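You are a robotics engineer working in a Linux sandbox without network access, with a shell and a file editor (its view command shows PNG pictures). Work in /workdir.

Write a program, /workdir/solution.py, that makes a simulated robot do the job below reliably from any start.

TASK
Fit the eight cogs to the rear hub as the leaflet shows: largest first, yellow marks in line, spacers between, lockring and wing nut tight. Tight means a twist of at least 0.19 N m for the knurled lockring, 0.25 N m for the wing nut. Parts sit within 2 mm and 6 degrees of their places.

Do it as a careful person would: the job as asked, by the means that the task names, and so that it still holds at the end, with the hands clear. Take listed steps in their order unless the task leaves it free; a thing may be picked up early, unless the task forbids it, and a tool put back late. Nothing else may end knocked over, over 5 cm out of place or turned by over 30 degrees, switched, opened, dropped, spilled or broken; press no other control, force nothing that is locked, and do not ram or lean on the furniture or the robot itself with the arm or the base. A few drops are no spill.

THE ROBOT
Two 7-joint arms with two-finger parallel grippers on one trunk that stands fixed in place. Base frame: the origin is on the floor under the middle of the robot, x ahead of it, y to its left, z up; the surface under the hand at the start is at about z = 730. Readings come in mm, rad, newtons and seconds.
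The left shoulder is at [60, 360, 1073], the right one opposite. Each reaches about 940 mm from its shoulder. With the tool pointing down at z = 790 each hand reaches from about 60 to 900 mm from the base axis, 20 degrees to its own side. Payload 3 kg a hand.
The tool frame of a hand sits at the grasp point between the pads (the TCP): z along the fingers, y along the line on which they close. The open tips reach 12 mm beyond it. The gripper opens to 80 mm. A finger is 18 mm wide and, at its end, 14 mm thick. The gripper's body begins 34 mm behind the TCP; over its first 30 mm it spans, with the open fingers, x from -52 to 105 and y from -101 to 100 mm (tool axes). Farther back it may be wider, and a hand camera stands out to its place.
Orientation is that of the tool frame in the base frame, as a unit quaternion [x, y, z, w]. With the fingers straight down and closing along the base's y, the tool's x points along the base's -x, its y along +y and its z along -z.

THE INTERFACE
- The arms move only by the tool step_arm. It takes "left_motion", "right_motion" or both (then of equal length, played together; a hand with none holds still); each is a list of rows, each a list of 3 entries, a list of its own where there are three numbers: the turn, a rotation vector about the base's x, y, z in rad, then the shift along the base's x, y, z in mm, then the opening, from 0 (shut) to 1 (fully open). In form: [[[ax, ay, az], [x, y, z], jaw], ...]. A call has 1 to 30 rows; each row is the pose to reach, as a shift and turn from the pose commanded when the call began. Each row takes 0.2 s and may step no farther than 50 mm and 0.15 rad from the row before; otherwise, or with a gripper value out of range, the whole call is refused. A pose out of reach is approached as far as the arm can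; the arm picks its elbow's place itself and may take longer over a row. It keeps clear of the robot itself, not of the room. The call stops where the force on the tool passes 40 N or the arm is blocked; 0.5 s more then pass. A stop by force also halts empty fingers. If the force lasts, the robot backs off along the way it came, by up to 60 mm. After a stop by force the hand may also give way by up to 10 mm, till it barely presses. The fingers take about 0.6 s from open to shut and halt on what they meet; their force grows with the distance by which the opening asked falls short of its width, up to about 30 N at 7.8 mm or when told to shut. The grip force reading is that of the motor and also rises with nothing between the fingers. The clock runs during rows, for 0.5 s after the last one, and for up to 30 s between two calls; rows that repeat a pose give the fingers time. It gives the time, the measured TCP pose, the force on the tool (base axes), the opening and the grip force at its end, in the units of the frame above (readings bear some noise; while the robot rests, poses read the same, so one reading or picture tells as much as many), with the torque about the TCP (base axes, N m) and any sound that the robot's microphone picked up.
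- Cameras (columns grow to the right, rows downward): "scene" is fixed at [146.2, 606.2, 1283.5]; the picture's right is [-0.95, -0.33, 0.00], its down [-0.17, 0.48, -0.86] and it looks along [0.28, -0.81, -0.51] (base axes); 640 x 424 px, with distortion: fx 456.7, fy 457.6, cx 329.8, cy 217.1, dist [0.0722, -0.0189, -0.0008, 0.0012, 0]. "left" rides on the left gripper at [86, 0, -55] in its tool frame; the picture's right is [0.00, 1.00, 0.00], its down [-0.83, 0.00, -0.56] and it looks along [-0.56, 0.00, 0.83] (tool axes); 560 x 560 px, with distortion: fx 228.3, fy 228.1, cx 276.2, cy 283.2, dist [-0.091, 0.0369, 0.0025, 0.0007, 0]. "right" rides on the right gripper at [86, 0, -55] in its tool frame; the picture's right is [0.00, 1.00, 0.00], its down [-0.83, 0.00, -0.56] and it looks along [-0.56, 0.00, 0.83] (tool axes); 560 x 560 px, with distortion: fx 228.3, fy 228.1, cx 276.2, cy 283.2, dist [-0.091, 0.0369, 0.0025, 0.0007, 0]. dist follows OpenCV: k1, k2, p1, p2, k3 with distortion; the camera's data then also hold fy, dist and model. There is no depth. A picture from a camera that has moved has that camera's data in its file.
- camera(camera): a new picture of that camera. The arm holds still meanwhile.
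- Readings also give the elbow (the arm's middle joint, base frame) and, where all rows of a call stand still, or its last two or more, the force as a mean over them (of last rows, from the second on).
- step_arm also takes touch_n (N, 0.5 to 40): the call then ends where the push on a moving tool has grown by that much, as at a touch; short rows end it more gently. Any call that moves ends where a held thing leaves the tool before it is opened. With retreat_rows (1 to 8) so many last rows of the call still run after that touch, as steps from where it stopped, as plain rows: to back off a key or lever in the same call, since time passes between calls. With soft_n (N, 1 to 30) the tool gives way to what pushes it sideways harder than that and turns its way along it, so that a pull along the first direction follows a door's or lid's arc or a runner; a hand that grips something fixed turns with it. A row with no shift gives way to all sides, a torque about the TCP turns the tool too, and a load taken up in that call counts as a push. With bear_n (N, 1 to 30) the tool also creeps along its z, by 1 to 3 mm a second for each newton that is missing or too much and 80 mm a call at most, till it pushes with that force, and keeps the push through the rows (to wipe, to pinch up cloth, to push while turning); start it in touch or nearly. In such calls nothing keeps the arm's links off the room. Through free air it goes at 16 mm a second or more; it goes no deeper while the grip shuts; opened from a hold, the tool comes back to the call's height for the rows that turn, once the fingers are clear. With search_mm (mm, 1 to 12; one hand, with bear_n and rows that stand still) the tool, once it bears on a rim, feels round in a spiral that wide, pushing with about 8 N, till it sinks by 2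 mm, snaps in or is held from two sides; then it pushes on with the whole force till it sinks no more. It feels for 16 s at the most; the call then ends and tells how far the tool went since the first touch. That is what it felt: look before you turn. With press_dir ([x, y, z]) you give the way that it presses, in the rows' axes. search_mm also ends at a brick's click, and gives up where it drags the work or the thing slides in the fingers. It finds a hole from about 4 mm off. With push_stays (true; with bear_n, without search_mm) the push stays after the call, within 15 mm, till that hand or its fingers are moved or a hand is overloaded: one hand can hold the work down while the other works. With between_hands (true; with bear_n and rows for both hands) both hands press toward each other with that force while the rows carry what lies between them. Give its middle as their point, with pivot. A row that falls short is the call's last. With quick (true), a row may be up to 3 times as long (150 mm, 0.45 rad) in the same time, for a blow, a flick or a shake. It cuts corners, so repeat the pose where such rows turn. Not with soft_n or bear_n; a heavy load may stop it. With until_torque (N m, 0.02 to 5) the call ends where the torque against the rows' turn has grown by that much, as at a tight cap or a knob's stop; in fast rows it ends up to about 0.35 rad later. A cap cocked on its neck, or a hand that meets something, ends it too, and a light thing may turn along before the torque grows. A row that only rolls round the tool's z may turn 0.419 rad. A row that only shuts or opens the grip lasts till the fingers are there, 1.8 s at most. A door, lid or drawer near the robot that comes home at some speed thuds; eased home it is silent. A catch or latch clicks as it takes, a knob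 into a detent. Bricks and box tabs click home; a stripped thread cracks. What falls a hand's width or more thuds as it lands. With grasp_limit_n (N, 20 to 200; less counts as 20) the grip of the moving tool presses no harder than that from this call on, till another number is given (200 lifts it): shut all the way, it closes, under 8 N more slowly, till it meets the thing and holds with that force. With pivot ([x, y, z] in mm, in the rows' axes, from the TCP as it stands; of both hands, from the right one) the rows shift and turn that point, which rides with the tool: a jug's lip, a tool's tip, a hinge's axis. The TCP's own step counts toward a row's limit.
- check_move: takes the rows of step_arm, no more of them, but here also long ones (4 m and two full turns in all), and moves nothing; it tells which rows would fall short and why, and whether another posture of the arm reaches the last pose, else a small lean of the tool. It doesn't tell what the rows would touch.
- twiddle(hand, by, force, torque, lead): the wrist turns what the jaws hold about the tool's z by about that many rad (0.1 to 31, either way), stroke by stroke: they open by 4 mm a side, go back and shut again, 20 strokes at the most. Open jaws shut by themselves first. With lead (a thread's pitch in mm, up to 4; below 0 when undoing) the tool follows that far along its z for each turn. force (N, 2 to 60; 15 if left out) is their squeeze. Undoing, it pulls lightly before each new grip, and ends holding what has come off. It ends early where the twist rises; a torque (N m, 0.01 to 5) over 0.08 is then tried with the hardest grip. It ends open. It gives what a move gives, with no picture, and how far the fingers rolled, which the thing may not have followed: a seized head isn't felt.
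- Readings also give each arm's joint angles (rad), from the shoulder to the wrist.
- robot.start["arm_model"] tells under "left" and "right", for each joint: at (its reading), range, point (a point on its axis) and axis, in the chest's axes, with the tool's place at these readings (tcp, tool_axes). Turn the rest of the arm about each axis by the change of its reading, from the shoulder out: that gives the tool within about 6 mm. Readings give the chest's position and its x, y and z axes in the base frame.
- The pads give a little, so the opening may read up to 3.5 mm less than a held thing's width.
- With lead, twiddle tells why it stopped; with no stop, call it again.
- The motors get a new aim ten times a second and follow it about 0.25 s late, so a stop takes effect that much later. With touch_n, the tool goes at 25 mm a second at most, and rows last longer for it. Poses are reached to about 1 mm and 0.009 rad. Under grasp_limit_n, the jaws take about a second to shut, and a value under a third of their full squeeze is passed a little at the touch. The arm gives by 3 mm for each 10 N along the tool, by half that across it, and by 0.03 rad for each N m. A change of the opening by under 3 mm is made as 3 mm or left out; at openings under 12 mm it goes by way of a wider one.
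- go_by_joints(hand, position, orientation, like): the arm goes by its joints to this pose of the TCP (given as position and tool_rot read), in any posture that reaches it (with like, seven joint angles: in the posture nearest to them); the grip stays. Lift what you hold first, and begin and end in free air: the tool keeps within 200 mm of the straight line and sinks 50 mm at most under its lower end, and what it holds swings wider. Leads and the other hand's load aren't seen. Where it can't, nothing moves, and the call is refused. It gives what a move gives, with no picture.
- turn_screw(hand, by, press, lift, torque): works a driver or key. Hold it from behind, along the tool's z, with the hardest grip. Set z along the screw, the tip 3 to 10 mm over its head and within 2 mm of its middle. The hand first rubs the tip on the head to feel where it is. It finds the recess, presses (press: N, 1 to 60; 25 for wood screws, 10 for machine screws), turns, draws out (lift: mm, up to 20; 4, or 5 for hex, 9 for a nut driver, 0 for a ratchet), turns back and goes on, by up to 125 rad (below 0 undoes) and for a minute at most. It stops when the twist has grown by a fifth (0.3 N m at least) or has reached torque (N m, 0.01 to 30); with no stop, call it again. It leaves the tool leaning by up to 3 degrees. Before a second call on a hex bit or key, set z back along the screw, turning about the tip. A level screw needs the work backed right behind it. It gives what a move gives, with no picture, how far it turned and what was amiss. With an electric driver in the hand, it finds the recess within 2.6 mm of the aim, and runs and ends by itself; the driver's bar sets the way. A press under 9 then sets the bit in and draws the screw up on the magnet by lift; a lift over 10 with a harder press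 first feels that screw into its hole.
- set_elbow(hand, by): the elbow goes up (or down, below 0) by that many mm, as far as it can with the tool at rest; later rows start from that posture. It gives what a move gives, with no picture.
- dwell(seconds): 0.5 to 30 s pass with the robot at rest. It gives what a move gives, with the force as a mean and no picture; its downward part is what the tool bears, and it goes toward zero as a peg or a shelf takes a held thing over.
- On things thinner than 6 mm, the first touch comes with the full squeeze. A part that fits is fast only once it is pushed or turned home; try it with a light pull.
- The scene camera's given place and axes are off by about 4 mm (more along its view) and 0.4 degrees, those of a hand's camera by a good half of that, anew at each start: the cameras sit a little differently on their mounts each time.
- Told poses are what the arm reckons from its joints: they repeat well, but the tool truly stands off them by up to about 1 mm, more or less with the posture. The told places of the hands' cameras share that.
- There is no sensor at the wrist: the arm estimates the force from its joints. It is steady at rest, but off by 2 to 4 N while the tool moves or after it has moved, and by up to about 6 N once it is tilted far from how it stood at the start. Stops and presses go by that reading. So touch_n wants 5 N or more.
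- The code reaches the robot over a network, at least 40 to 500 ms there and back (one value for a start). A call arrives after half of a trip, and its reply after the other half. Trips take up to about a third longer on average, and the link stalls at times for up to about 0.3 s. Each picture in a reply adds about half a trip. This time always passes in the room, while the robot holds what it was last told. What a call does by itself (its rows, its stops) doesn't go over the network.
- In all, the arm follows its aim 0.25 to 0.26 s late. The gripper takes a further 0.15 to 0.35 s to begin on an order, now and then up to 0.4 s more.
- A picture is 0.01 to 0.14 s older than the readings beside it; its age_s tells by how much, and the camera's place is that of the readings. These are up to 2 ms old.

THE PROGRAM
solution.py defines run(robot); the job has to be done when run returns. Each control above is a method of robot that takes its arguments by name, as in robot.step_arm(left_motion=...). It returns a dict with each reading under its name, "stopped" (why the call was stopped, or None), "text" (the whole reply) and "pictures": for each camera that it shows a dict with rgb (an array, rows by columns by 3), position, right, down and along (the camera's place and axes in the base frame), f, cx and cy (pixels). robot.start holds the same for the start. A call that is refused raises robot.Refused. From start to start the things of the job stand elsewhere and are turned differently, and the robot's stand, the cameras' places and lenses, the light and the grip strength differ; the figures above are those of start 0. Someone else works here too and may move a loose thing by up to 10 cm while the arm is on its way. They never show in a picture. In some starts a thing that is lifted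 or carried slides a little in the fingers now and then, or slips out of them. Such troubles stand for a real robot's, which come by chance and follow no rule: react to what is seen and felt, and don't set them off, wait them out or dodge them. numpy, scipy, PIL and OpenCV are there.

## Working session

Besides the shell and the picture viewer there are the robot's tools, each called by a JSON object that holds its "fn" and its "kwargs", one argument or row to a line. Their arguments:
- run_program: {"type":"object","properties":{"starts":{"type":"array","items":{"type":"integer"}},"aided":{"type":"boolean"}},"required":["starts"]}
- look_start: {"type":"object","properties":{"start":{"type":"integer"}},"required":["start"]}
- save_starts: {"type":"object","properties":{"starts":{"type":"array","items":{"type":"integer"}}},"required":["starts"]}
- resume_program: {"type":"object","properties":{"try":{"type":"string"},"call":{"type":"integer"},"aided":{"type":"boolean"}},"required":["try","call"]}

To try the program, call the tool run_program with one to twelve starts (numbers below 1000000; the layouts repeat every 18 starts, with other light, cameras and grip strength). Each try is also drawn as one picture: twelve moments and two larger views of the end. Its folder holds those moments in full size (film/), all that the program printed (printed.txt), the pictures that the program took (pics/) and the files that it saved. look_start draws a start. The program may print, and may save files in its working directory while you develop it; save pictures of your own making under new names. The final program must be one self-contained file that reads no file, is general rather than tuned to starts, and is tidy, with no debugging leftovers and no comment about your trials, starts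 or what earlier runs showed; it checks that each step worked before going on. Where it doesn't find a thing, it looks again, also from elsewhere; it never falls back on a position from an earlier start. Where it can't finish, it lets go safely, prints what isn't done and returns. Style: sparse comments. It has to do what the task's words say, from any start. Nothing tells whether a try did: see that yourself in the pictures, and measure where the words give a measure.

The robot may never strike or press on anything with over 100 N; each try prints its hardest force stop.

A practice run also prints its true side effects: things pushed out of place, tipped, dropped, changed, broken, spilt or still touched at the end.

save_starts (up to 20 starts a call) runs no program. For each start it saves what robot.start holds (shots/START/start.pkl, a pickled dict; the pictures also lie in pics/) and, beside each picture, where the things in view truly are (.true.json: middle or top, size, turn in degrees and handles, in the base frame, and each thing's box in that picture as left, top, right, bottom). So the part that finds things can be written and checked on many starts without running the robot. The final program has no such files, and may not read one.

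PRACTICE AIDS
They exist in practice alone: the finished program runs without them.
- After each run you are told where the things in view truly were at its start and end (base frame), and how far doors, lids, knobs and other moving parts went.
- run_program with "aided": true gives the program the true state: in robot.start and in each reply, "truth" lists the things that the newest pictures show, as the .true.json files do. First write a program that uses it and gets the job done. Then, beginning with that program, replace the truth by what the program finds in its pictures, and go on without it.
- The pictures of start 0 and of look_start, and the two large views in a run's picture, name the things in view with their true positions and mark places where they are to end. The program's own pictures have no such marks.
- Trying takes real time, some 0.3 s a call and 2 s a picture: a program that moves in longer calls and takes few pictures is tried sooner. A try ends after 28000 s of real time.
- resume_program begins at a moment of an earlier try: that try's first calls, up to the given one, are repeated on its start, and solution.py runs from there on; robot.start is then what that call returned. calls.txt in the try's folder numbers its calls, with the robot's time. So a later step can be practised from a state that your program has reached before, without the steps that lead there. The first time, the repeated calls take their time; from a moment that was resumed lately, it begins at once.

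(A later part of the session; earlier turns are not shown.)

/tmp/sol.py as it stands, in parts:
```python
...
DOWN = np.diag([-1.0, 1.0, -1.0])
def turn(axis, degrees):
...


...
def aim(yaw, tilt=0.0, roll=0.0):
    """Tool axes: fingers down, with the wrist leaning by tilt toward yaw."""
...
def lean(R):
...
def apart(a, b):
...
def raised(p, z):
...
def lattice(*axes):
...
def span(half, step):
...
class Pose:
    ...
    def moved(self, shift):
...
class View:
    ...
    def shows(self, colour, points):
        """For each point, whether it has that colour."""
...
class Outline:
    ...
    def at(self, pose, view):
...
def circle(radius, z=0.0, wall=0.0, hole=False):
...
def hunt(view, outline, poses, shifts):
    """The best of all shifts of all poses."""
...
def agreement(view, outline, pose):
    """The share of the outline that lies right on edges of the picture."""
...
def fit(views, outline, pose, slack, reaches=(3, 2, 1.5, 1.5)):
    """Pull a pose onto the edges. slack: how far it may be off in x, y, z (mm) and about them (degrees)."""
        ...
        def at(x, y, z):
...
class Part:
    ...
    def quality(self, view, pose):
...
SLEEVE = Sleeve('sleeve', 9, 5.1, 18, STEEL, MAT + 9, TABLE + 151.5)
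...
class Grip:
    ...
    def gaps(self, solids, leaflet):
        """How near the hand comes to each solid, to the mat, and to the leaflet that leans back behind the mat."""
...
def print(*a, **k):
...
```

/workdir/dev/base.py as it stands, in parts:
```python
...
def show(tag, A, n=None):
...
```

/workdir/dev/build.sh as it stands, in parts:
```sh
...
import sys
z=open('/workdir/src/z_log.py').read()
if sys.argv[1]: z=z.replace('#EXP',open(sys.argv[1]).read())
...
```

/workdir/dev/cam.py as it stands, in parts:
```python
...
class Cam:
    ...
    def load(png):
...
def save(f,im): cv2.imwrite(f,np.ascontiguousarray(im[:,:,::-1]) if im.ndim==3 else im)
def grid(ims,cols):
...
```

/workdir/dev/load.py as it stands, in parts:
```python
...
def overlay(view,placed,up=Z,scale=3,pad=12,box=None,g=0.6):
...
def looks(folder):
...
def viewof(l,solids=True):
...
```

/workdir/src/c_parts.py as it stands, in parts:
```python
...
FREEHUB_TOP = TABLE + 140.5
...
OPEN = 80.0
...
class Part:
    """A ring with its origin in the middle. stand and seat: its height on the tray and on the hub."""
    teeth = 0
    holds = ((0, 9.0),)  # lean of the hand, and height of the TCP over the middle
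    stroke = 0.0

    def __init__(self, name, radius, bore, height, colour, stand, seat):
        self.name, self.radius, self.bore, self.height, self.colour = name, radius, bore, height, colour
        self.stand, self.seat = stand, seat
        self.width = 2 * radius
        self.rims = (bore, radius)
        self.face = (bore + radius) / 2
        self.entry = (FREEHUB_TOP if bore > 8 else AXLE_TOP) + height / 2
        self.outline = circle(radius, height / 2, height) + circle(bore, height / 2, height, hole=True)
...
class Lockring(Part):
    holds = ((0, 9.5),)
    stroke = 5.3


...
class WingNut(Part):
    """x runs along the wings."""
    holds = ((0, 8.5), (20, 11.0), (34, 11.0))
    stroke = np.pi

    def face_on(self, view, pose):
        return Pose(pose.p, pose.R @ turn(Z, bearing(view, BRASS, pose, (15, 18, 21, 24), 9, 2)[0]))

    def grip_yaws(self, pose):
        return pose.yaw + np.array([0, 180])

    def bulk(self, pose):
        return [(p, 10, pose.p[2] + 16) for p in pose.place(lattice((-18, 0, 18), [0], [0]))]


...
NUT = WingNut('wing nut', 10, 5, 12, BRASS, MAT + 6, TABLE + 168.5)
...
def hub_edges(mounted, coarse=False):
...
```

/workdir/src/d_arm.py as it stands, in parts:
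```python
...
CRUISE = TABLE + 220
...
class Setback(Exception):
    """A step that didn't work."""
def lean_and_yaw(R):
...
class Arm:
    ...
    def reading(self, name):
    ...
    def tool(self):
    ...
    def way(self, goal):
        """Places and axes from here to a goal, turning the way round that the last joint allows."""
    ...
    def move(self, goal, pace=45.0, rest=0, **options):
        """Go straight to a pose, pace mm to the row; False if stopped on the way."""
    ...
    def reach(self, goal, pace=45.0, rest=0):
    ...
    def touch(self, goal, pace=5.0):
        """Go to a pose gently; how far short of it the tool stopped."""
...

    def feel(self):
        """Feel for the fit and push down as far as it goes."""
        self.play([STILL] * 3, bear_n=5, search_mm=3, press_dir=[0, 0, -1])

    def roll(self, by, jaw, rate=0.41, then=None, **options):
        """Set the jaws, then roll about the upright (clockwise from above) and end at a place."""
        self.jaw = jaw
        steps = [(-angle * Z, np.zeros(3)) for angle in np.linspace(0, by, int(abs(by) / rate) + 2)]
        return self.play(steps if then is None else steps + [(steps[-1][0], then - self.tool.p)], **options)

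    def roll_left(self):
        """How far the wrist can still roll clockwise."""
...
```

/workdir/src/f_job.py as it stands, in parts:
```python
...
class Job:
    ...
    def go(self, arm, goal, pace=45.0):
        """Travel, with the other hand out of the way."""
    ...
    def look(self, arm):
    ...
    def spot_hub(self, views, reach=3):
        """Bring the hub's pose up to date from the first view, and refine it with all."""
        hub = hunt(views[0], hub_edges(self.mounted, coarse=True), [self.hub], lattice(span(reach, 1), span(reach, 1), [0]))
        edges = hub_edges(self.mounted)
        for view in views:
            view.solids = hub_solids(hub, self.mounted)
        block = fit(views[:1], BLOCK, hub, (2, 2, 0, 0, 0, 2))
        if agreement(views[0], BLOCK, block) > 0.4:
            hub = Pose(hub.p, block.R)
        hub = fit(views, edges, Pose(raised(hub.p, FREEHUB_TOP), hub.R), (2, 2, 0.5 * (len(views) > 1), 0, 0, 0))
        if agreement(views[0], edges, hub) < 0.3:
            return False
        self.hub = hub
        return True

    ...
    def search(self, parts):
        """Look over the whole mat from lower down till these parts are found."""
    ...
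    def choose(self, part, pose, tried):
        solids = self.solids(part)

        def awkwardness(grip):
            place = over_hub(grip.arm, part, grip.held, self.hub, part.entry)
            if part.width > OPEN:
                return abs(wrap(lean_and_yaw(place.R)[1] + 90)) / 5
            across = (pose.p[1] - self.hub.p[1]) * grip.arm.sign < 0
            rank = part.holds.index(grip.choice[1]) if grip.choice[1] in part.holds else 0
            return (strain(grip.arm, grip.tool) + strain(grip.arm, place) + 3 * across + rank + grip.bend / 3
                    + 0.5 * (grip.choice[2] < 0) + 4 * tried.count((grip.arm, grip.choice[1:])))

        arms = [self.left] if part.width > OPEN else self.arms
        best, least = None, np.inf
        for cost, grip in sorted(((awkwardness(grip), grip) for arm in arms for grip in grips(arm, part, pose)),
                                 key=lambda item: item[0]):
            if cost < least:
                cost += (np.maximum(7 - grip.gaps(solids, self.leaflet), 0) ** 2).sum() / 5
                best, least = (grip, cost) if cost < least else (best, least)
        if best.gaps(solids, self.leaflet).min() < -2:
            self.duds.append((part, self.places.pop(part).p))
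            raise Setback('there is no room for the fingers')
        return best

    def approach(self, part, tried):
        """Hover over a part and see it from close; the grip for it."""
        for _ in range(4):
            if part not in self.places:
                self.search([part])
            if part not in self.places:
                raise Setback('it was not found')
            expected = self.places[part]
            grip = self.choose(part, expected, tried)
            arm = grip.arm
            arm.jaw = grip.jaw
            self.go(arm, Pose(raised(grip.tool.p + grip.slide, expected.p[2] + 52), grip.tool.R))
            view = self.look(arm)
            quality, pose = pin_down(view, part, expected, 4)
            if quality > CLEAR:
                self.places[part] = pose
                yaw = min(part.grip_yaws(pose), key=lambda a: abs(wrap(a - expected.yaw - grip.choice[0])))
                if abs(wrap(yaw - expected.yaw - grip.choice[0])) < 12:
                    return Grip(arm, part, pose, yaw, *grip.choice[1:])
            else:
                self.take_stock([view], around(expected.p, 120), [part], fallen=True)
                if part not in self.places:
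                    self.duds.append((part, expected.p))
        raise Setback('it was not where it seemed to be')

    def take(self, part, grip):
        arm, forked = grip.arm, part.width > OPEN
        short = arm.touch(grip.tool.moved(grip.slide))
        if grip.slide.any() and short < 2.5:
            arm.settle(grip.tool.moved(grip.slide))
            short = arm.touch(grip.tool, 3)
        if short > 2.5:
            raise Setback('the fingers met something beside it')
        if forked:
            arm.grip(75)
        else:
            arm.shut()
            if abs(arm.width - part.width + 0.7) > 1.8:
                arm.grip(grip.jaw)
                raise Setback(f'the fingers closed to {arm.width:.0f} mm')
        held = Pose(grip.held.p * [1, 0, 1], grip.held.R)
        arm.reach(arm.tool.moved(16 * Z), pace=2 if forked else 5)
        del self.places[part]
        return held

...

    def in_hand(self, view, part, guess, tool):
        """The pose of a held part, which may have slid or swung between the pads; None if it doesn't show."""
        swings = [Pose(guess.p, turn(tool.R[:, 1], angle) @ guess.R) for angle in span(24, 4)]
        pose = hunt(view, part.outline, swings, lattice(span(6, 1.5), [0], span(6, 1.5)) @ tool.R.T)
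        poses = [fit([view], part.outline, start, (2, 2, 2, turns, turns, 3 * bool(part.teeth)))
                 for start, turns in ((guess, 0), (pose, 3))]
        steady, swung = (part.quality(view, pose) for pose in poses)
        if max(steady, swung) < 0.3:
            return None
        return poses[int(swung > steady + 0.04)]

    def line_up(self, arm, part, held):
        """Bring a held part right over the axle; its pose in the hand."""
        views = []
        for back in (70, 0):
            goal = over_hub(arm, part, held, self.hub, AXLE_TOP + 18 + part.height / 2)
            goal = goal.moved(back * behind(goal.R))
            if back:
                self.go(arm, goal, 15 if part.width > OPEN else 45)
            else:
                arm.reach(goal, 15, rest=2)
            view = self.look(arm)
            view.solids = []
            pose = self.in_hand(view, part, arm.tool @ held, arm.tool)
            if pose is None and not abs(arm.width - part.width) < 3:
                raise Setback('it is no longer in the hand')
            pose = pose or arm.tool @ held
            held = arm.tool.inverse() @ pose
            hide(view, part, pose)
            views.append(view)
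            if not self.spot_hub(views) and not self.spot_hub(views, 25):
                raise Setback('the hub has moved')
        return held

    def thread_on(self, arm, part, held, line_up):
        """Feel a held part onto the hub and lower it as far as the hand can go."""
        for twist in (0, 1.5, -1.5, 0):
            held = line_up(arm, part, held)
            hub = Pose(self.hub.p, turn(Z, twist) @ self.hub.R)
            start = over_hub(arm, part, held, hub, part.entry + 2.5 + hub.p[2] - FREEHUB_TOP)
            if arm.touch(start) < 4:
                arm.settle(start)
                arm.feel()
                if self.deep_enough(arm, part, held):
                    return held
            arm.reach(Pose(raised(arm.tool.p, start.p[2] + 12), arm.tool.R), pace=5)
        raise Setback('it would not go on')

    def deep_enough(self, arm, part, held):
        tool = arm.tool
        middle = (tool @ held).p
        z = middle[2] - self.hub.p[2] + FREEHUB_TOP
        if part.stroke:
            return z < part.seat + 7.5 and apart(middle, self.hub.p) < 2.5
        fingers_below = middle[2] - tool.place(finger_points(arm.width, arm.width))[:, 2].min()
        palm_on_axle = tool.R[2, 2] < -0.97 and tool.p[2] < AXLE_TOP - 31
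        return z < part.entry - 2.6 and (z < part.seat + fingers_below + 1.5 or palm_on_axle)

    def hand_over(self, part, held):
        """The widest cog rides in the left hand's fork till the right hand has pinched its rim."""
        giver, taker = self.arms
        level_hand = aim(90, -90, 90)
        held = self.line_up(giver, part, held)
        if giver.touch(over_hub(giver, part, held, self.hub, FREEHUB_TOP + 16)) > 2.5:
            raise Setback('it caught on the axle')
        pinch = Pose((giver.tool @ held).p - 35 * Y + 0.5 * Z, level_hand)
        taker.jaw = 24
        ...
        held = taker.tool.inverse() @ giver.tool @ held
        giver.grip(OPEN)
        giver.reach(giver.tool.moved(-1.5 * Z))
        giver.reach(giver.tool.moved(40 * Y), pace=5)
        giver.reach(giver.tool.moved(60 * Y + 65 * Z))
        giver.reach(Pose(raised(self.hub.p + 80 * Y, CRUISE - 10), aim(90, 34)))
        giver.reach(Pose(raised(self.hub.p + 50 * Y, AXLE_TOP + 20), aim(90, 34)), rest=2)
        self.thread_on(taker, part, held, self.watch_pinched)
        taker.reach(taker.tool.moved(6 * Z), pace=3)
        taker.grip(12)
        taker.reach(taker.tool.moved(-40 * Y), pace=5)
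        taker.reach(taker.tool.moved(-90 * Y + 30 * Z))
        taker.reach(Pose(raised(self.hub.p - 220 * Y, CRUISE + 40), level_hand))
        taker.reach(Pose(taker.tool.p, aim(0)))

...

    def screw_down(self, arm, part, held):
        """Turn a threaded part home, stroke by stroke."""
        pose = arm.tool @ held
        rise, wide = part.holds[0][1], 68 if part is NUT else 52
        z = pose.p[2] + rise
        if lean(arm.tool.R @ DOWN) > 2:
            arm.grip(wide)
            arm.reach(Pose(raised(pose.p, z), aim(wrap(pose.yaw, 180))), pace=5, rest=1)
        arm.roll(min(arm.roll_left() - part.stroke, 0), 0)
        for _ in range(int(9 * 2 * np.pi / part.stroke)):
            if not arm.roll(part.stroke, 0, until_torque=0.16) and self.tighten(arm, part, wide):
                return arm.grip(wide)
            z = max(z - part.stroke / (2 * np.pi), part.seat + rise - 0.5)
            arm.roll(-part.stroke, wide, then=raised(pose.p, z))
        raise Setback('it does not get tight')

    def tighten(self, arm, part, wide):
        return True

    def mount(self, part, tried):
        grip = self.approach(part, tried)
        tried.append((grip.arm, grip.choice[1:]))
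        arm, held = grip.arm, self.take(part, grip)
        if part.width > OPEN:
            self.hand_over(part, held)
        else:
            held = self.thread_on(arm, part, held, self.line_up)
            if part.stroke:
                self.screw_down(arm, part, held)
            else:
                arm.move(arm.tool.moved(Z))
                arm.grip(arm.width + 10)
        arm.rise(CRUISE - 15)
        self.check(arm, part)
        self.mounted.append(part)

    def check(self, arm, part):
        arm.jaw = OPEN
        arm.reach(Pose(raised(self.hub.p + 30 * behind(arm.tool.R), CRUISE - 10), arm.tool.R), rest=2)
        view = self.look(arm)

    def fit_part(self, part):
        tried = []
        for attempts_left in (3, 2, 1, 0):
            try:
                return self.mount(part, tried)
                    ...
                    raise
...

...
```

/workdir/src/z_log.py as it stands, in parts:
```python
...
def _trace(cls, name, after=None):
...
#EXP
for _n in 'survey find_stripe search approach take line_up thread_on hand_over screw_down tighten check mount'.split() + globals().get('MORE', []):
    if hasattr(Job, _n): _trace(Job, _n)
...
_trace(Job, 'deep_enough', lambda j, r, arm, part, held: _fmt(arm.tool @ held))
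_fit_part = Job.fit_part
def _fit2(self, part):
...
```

View /workdir/runs/022_start4/film.png

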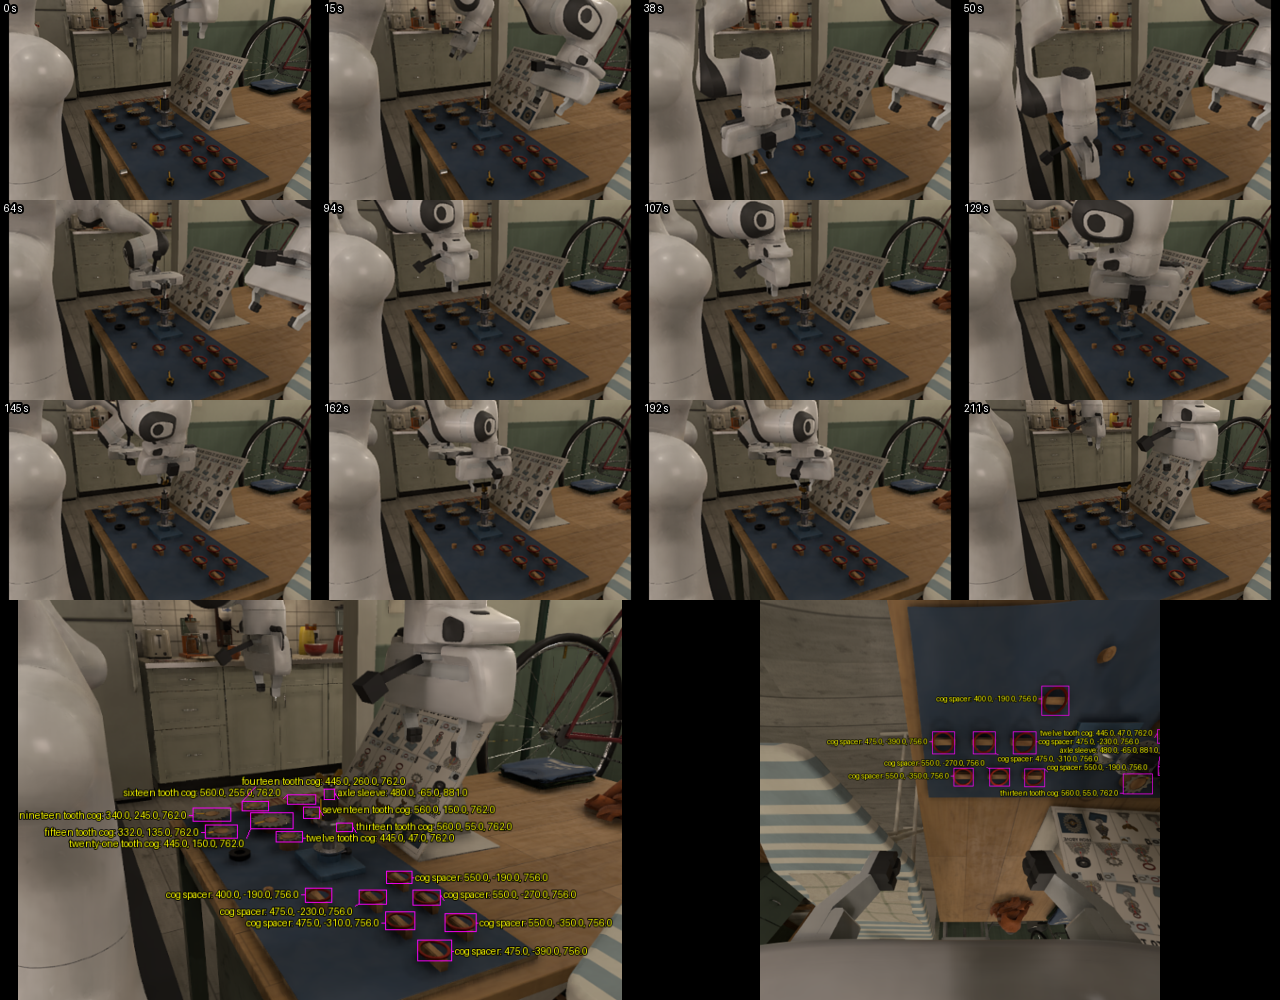

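```bash
cd /workdir; cat > /tmp/s.py <<'E'
exec(open('/workdir/dev/load.py').read())
ims=[]
for folder,calls in (('022_start0',(79,99,108)),('022_start7',(25,27,35)),('022_start4',(34,36))):
    L=looks(folder)
    for k in calls:
        l=L[k]; v=viewof(l,False); t=[t for t in l['truth'] if 'sleeve' in t['name']][0]
        pose=Pose(t['centre']); 
        pose=fit([v],SLEEVE.outline,pose,(2,2,2,0,0,0))
        print(folder,k,t['centre'],t['tilt'],pose.p,round(SLEEVE.quality(v,pose),2))
        ims.append(overlay(v,SLEEVE.outline.at(pose,v),scale=4,box=90))
save('/tmp/a.png',grid(ims,4))
E
python3 /tmp/s.py
```

```text
022_start0 79 [480.0, -95.0, 934.0] 0 [480.66 -95.02 934.23] 0.66
022_start0 99 [480.0, -165.0, 933.0] 0 [ 480.23 -165.65  933.05] 0.71
022_start0 108 [480.0, -167.0, 938.0] 13 [ 478.68 -167.17  936.96] 0.32
022_start7 25 [579.0, -85.0, 933.0] 0 [579.13 -84.78 933.04] 0.48
022_start7 27 [581.0, -11.0, 931.0] 17 [581.31 -10.23 931.58] 0.2
022_start7 35 [581.0, -8.0, 934.0] 48 [580.92  -8.93 933.22] 0.27
022_start4 34 [479.0, 5.0, 933.0] 0 [479.27   5.72 933.8 ] 0.54
022_start4 36 [480.0, -71.0, 931.0] 8 [479.32 -71.29 930.75] 0.39
```

View /tmp/a.png

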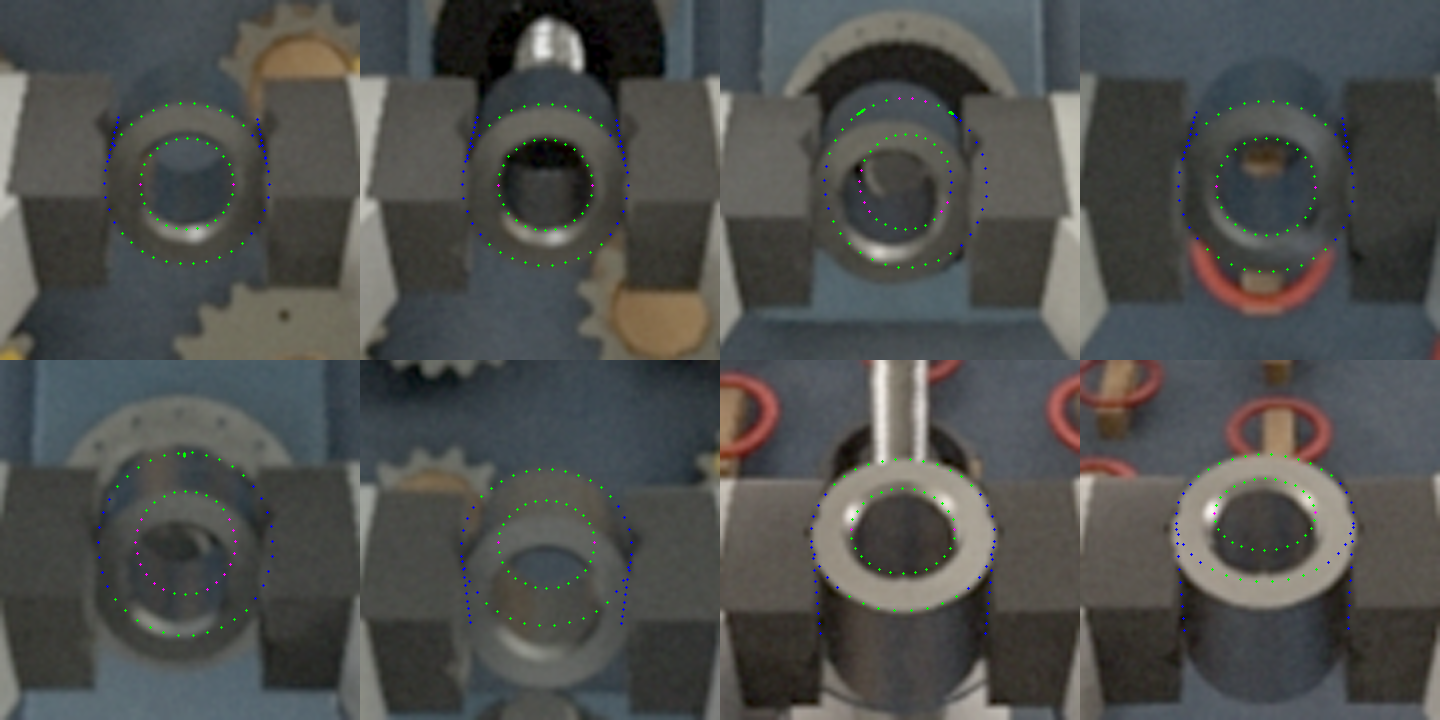

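```bash
cd /workdir; sed -n '/^def run/,$p' runs/014_start9/solution.py | head -70; head -20 runs/014_start9/log.txt | cut -c1-250; grep -n "spacer" runs/022_start9/log.txt | grep pin | cut -c1-150
```

```text
def run(robot):
    L, R = Arm(robot, 'left'), Arm(robot, 'right')
    c = np.array(thing(robot.start, 'twenty')[0]['centre'])
    H = c + [35, -215, -762]
    def stack(o): return [(t['name'][:6], t['centre'], t['yaw'], t['tilt']) for t in o['truth'] if t['centre'][2] > 790]
    def search(A):
        o = sync(A, robot.step_arm(**{A.side + '_motion': [[[0, 0, 0], [0, 0, 0], 0]] * 3}, bear_n=5, search_mm=3, press_dir=[0, 0, -1]))
        print(' search', A.p - H, A.rd('ft_force'), A.rd('width'), stack(o)[-2:], notes(o)[:1], A.rd('joint angles'))
    R.go(H + [0, -200, 1000], ori(0, 0))
    R.go(H + [0, -150, 950], ori(90, -90, 90), jaw=0.3)
    Q = ori(-80, 0)
    p = c + [0, 0, -8.8]
    L.go(p + [0, 0, 200] - Q[:, 0] * 36, Q, jaw=1)
    L.go(p + [0, 0, 25] - Q[:, 0] * 36, Q)
    L.go(p - Q[:, 0] * 36, Q, step=5, touch_n=8)
    L.go(p, step=4, touch_n=8)
    L.grip(75 / 80)
    L.go(p + [0, 0, 20], step=2)
    L.go([p[0], p[1], 935], step=15)
    L.go(H + [0, 0, 935], ori(-90, 0), step=15); robot.camera(camera='left')
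    L.go(H + [0, 0, 880], step=5, touch_n=8)
    R.go(H + [0, -90, 886.5]); robot.camera(camera='right')
    R.go(H + [0, -35, 886.5], step=5, touch_n=8)
    R.grip(0); show('pinch', R, 'twenty')
    L.grip(1); L.go(L.p + [0, 0, -1.5]); L.go(L.p + [0, 40, 0], step=5); show('away', L, 'twenty')
    L.go(L.p + [0, 60, 60])
    L.go(H + [0, 80, 930], ori(90, 34)); L.go(H + [0, 50, 915]); robot.camera(camera='left')
    R.go(H + [0, -35, 874], step=5); search(R)
    robot.camera(camera='left')
    R.go(R.p + [0, 0, 6], step=3); R.grip(0.15); R.go(R.p + [0, -40, 0], step=5); show('away', R, 'twenty')
    robot.camera(camera='left')
    R.go(H + [0, -200, 1000]); R.go(H + [0, -200, 1000], ori(0, 0)); R.go(H + [0, -250, 1000], ori(-90, 34))
    L.go(H + [0, 250, 1000])
    def put(A, c, yaw0, yaw1, tilt, off, jaw, slide=False, name=''):
        Q = ori(yaw0, tilt); p = H + c - Q @ off
        s = Rz(np.radians(yaw0)) @ [22, 0, 0] * slide
        A.go([p[0], p[1], 960] + s, Q, jaw=jaw)
        A.go(p + s + [0, 0, 35]); robot.camera(camera=A.side)
        A.go(p + s, step=5, touch_n=8)
        if slide: A.go(p, step=3, touch_n=8)
        A.grip(0, grasp_limit_n=20); A.grip(0, grasp_limit_n=200); print(name); show(' grip', A); print(' ', A.rd('joint angles'))
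        A.go(p + [0, 0, 20], step=5); A.go([p[0], p[1], 935])
        Q = ori(yaw1, tilt); h = H - Q @ off
        A.go(h + [0, 0, 920], Q); robot.camera(camera=A.side)
        A.go(h + [0, 0, 874], step=5, touch_n=8); robot.camera(camera=A.side)
        search(A)
        A.go(A.p + [0, 0, 1]); A.grip(min(1, A.rd('width') / 80 + 0.12))
        A.go([A.p[0], A.p[1], 935]); o = robot.camera(camera=A.side); print(' ', stack(o))
        A.go(H + [0, 250 if A is L else -250, 1000])
    T = [-3, 0, 7]
    cogs = [((-140, 310, 762), -115, 80, True), ((80, 215, 762), -60, 80, False), ((80, 320, 762), -105, 80, False), ((-148, 200, 762), -90, 80, False), ((-35, 325, 762), -70, 80, False), ((80, 120, 762), -125, 100, False)]
    sp = [(-80, -125), (70, -125), (-5, -165), (70, -205), (-5, -245), (70, -285), (-5, -325)]
    for i, (c, y, y1, slide) in enumerate(cogs):
        put(R, (*sp[i], 756.5), -90, -90, 34, T, 0.7, name='spacer')
        put(L, c, y1 + y + 90, y1, 34, T, 1, slide, name='cog')
    put(R, (*sp[6], 756.5), -90, -60, 0, [0, 0, 9], 0.7, name='spacer')
    L.go(R=ori(0, 0))
    put(L, (-35, 112, 762), -65, -80, 0, [0, 0, 9.5], 0.8, name='cog')
pinch w 1.8 f 23.1 F [5.4, -2.3, -1.3] p [479.9, -100.9, 886.6] [([480.0, -65.0, 886.0], -90.0, 0)] 
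away w 80.0 f 0.0 F [-1.5, -0.3, -1.5] p [480.4, -25.9, 878.8] [([480.0, -65.0, 885.0], -90.0, 0)] 
 search [ -0.9 -35.8 846. ] [6.4, -2.1, 1.7] 1.8 [('twenty', [480.0, -65.0, 843.0], -91.0, 3)] ["right joints allow a turn about the tool's z of: [3.316, -2.269]"] [0.363, 0.565, -0.216, 2.374, 1.784, 1.595, -1.328]
away w 11.8 f 0.0 F [5.9, 3.9, 5.3] p [478.8, -137.7, 854.1] [([480.0, -65.0, 835.0], -90.0, 0)] 
spacer
 grip w 41.2 f 22.4 F [1.9, -1.9, 0.2] p [399.7, -191.4, 763.7]  
  [0.284, 0.339, 0.084, 2.62, 1.644, 0.529, 0.33]
 search [ -0.6  -1.1 851.7] [3.1, -2.3, -0.4] 41.2 [('twenty', [480.0, -65.0, 835.0], -90.0, 0), ('cog sp', [480.0, -65.0, 844.0], -90.0, 0)] ["right joints allow a turn about the tool's z of: [1.047, -6.283]"] [0.347, 0.274, 0.223, 2.4, 1.279, 0.456
  [('twenty', [480.0, -65.0, 835.0], -90.0, 0), ('cog sp', [480.0, -65.0, 837.0], -91.0, 0)]
cog
 grip w 78.4 f 23.0 F [-1.0, 4.1, -1.2] p [339.8, 246.3, 769.2]  
  [0.176, 0.26, 0.045, 2.742, 1.002, 0.648, 0.216]
 search [  0.2   1.1 851.2] [-2.8, 2.2, 0.2] 78.0 [('ninete', [480.0, -65.0, 840.0], -90.0, 0), ('cog sp', [480.0, -65.0, 837.0], -90.0, 0)] ["left joints allow a turn about the tool's z of: [6.283, -0.873]"] [0.442, 0.456, 0.318, 2.15, 1.026, 0.435,
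  [('twenty', [480.0, -65.0, 835.0], -90.0, 0), ('ninete', [480.0, -65.0, 840.0], -90.0, 0), ('cog sp', [480.0, -65.0, 837.0], -90.0, 0)]
spacer
 grip w 41.2 f 22.7 F [2.3, -2.1, 0.3] p [549.9, -191.5, 764.4]  
  [0.138, 0.538, 0.11, 2.238, 1.21, 0.559, 0.689]
 search [ -0.9  -2.2 856.1] [3.1, 0.6, 0.1] 41.2 [('ninete', [480.0, -65.0, 839.0], -90.0, 0), ('cog sp', [480.0, -65.0, 837.0], -90.0, 0)] ["right joints allow a turn about the tool's z of: [1.047, -6.283]"] [0.33, 0.262, 0.239, 2.407, 1.272, 0.456,
  [('twenty', [480.0, -65.0, 835.0], -90.0, 0), ('cog sp', [480.0, -65.0, 842.0], -90.0, 0), ('ninete', [480.0, -65.0, 839.0], -90.0, 0), ('cog sp', [480.0, -65.0, 837.0], -90.0, 0)]
cog
108: 129.9 #61    pin spacer 1 0.74 P(549.4 -189.5 756.5 y-88.8 l0.0) true [([550.0, -190.0, 756.0], -90.0, 0)]
203: 230.8 #108    pin spacer 2 0.81 P(400.1 -189.2 756.5 y-88.4 l0.0) true [([400.0, -190.0, 756.0], -90.0, 0)]
297: 317.2 #154    pin spacer 3 0.78 P(474.5 -231.1 756.5 y-88.9 l0.0) true [([475.0, -232.0, 756.0], -90.0, 0)]
```

```bash
cd /workdir; python3 - <<'E'
s=open('src/f_job.py').read()
def sub(a,b):
    global s
    assert a in s,a
    s=s.replace(a,b)
def between(a,b,new):
    global s
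    i=s.index(a); j=s.index(b,i); s=s[:i]+new+s[j:]
sub('''        hub = hunt(views[0], hub_edges(self.mounted, coarse=True), [self.hub], lattice(span(reach, 1), span(reach, 1), [0]))
''','''        steps = span(reach, 1 + reach // 50)
        hub = hunt(views[0], hub_edges(self.mounted, coarse=True), [self.hub], lattice(steps, steps, [0]))
''')
sub('''        if best.gaps(solids, self.leaflet).min() < -2:
            self.duds.append((part, self.places.pop(part).p))
            raise Setback('there is no room for the fingers')
        return best''','''        return best if best.gaps(solids, self.leaflet).min() > -2 else None''')
sub('''        for _ in range(4):
            if part not in self.places:
                self.search([part])''','''        for _ in range(6):
            if part not in self.places:
                self.search([part])''')
sub('''            grip = self.choose(part, expected, tried)
''','''            grip = self.choose(part, expected, tried)
            if grip is None:
                self.duds.append((part, self.places.pop(part).p))
                continue
''')
sub('''        held = Pose(grip.held.p * [1, 0, 1], grip.held.R)
''','''        held = Pose(grip.held.p * [1, 0, 1] + forked * 2.4 * Z, grip.held.R)
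''')
between('    def in_hand(','    def line_up(','''    def in_hand(self, view, part, guess, tool):
        """The pose of a held part, which may have slid or swung between the pads; None if it doesn't show."""
        spin, swing = 3 * bool(part.teeth), 24 * (part.bore > 15)
        steady = fit([view], part.outline, guess, (2, 2, 0.05, 0, 0, spin))
        swings = [Pose(guess.p, turn(tool.R[:, 1], angle) @ guess.R) for angle in span(swing, 4)]
        slid = hunt(view, part.outline, swings, lattice(span(6, 1.5), [0], span(6, 1.5)) @ tool.R.T)
        slid = fit([view], part.outline, slid, (2, 2, 2, swing / 8, swing / 8, spin))
        quality, pose = max((part.quality(view, steady), steady), (part.quality(view, slid) - 0.12, slid), key=lambda q: q[0])
        return pose if quality > 0.25 else None

''')
sub('''            if not self.spot_hub(views) and not self.spot_hub(views, 25):
                raise Setback('the hub has moved')''','''            if not any(self.spot_hub(views, reach) for reach in (3, 20, 110)):
                raise Setback('the hub was not seen')''')
sub("for twist in (0, 1.5, -1.5, 0):","for twist in (0, 1.5, -1.5) + (3, -3) * (part.width > OPEN):")
between('    def deep_enough(','    def hand_over(','''    def deep_enough(self, arm, part, held):
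        middle = (arm.tool @ held).p
        deepest = part.seat + 7.5 if part.stroke else part.entry - (2.6 if part.bore > 15 else 10)
        return middle[2] - self.hub.p[2] + FREEHUB_TOP < deepest and apart(middle, self.hub.p) < 3

''')
between("        taker.reach(taker.tool.moved(6 * Z), pace=3)","        taker.reach(Pose(raised(self.hub.p - 220 * Y, CRUISE + 40)",'''        taker.reach(Pose(raised(taker.tool.p, FREEHUB_TOP - 6), level_hand), pace=3)
        taker.grip(30)
        taker.reach(taker.tool.moved(-32 * Y), pace=5)
        taker.reach(taker.tool.moved(-40 * Y + 50 * Z))
''')
between('    def screw_down(','    def fit_part(','''    def screw_down(self, arm, part, held):
        """Turn a threaded part home, stroke by stroke, till the wrist feels enough twist."""
        middle = (arm.tool @ held).p
        rise, wide = part.holds[0][1], 68 if part is NUT else 52
        z = middle[2] + rise
        if lean(arm.tool.R @ DOWN) > 2:
            arm.grip(wide)
            arm.reach(Pose(raised(middle, z), aim(lean_and_yaw(arm.tool.R)[1])), pace=5, rest=1)
        arm.roll(min(arm.roll_left() - part.stroke, 0), 0)
        twist = 0.0
        for _ in range(int(9 * 2 * np.pi / part.stroke) + 4):
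            if arm.roll_left() < 1:
                arm.roll(-np.pi if part is NUT else arm.roll_left() - part.stroke, wide, then=raised(middle, z))
            left = arm.roll_left()
            arm.roll(min(left, part.stroke), 0, self.rate(part), until_torque=part.twist + 0.15)
            z = max(z - (left - arm.roll_left()) / (2 * np.pi), part.seat + rise - 0.5)
            earlier, twist = twist, arm.let_go(wide)
            if twist > part.twist + 0.05 or min(earlier, twist) > part.twist:
                return
        raise Setback('it does not get tight')

    def rate(self, part):
        return 0.41

    def put_back(self, part, grip):
        arm = grip.arm
        arm.rise(CRUISE - 15, pace=15)
        self.go(arm, grip.tool.moved(25 * Z), 15)
        arm.touch(grip.tool)
        arm.grip(grip.jaw)
        arm.touch(arm.tool.moved(grip.slide), 3)
        self.places[part] = grip.tool @ grip.held

    def mount(self, part, tried):
        grip = self.approach(part, tried)
        tried.append((grip.arm, grip.choice[1:]))
        arm, held = grip.arm, self.take(part, grip)
        if part.width > OPEN:
            self.hand_over(part, held)
        else:
            try:
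                held = self.thread_on(arm, part, held, self.line_up)
            except Setback:
                if arm.width > part.width - 4:
                    self.put_back(part, grip)
                raise
            if part.stroke:
                self.screw_down(arm, part, held)
            else:
                arm.move(arm.tool.moved(Z))
                arm.grip(arm.width + 10)
        arm.rise(CRUISE - 15)
        self.check(arm, part)
        self.mounted.append(part)

    def check(self, arm, part):
        """Look at the hub from the side; the part's pose on it and how well it shows."""
        arm.jaw = OPEN
        self.go(arm, Pose(raised(self.hub.p + 125 * arm.sign * Y, max(part.seat, FREEHUB_TOP) + 25), aim(90 * arm.sign, 34)))
        view = self.look(arm)
        self.spot_hub([view])
        seat = Pose(raised(self.hub.p, part.seat), self.hub.R)
        pose = hunt(view, part.outline, [seat], lattice([0], [0], np.arange(-2, part.entry - part.seat + 2, 0.5)))
        pose = fit([view], part.outline, pose, (0.1, 0.1, 2, 0, 0, 0))
        return part.quality(view, pose), pose

''')
open('src/f_job.py','w').write(s)
s=open('src/c_parts.py').read()
sub("    stroke = 0.0\n","    stroke = twist = 0.0  # of threaded parts: rad to a stroke, and N m to be tight\n")
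sub("    stroke = 5.3\n","    stroke, twist = 5.3, 0.19\n")
sub("    stroke = np.pi\n","    stroke, twist = np.pi, 0.25\n")
open('src/c_parts.py','w').write(s)
s=open('src/d_arm.py').read()
sub('''    def feel(self):''','''    def let_go(self, jaw):
        """Open the fingers; the twist that they held, which is free of the wrist's drift this way."""
        before = self.reading('wrist_torque')[2]
        self.grip(jaw)
        return before - self.reading('wrist_torque')[2]

    def feel(self):''')
sub("np.linspace(0, by, int(abs(by) / rate) + 2)]","np.linspace(0, by, min(int(abs(by) / rate) + 2, 29))]")
open('src/d_arm.py','w').write(s)
s=open('src/z_log.py').read()
sub("screw_down tighten check","screw_down put_back check")
sub("_fit_part = Job.fit_part","_trace(Arm, 'let_go')\n_fit_part = Job.fit_part")
open('src/z_log.py','w').write(s)
E
sed -i 's/> (spot_hub|/> (let_go|spot_hub|/' dev/lg
cat > /tmp/s.py <<'E'
exec(open('/workdir/dev/load.py').read())
# radius of the bore's top edge for sleeve, washer, nut, lockring
for folder,calls,part in (('022_start0',(79,81,88,90,97,99,72),SLEEVE),('022_start7',(25,18),SLEEVE),('022_start4',(34,),SLEEVE)):
    L=looks(folder)
    for k in calls:
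        l=L[k]; v=viewof(l,False); t=[t for t in l['truth'] if 'sleeve' in t['name']][0]
        out=[]
        for r in (5.1,5.5,5.9,6.3):
            o=circle(9,9,18)+circle(r,9,0,hole=True)
            pose=fit([v],o,Pose(t['centre']),(2,2,0.05,0,0,0)); out.append('%.2f(%.1f %.1f)'%(agreement(v,o,pose),*(pose.p-t['centre'])[:2]))
        print(folder,k,out)
E
python3 /tmp/s.py
```

```text
022_start0 79 ['0.61(0.6 -0.1)', '0.41(0.1 -0.4)', '0.49(0.5 0.2)', '0.72(0.6 0.2)']
022_start0 81 ['0.72(1.0 0.6)', '0.54(1.1 0.8)', '0.46(0.4 0.9)', '0.30(-0.3 0.3)']
022_start0 88 ['0.57(0.8 -0.0)', '0.40(0.2 -0.1)', '0.51(0.7 0.2)', '0.68(0.8 0.3)']
022_start0 90 ['0.71(1.0 -0.3)', '0.51(0.9 0.1)', '0.52(0.6 0.3)', '0.39(0.3 0.5)']
022_start0 97 ['0.71(0.2 0.4)', '0.48(0.6 -0.1)', '0.45(0.5 0.4)', '0.71(0.2 0.6)']
022_start0 99 ['0.70(0.1 -0.7)', '0.49(0.2 -0.3)', '0.49(0.0 0.1)', '0.50(0.0 -0.2)']
022_start0 72 ['0.62(0.2 -0.1)', '0.48(0.4 0.2)', '0.47(0.7 0.8)', '0.57(0.5 0.4)']
022_start7 25 ['0.49(0.1 0.2)', '0.44(0.4 0.1)', '0.44(-0.3 -0.2)', '0.41(-0.0 0.0)']
022_start7 18 ['0.73(-0.3 0.5)', '0.56(-0.1 0.4)', '0.57(0.4 0.3)', '0.61(-0.0 0.3)']
022_start4 34 ['0.55(0.2 0.8)', '0.36(-0.0 0.3)', '0.60(0.2 -0.1)', '0.41(0.0 -0.3)']
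```

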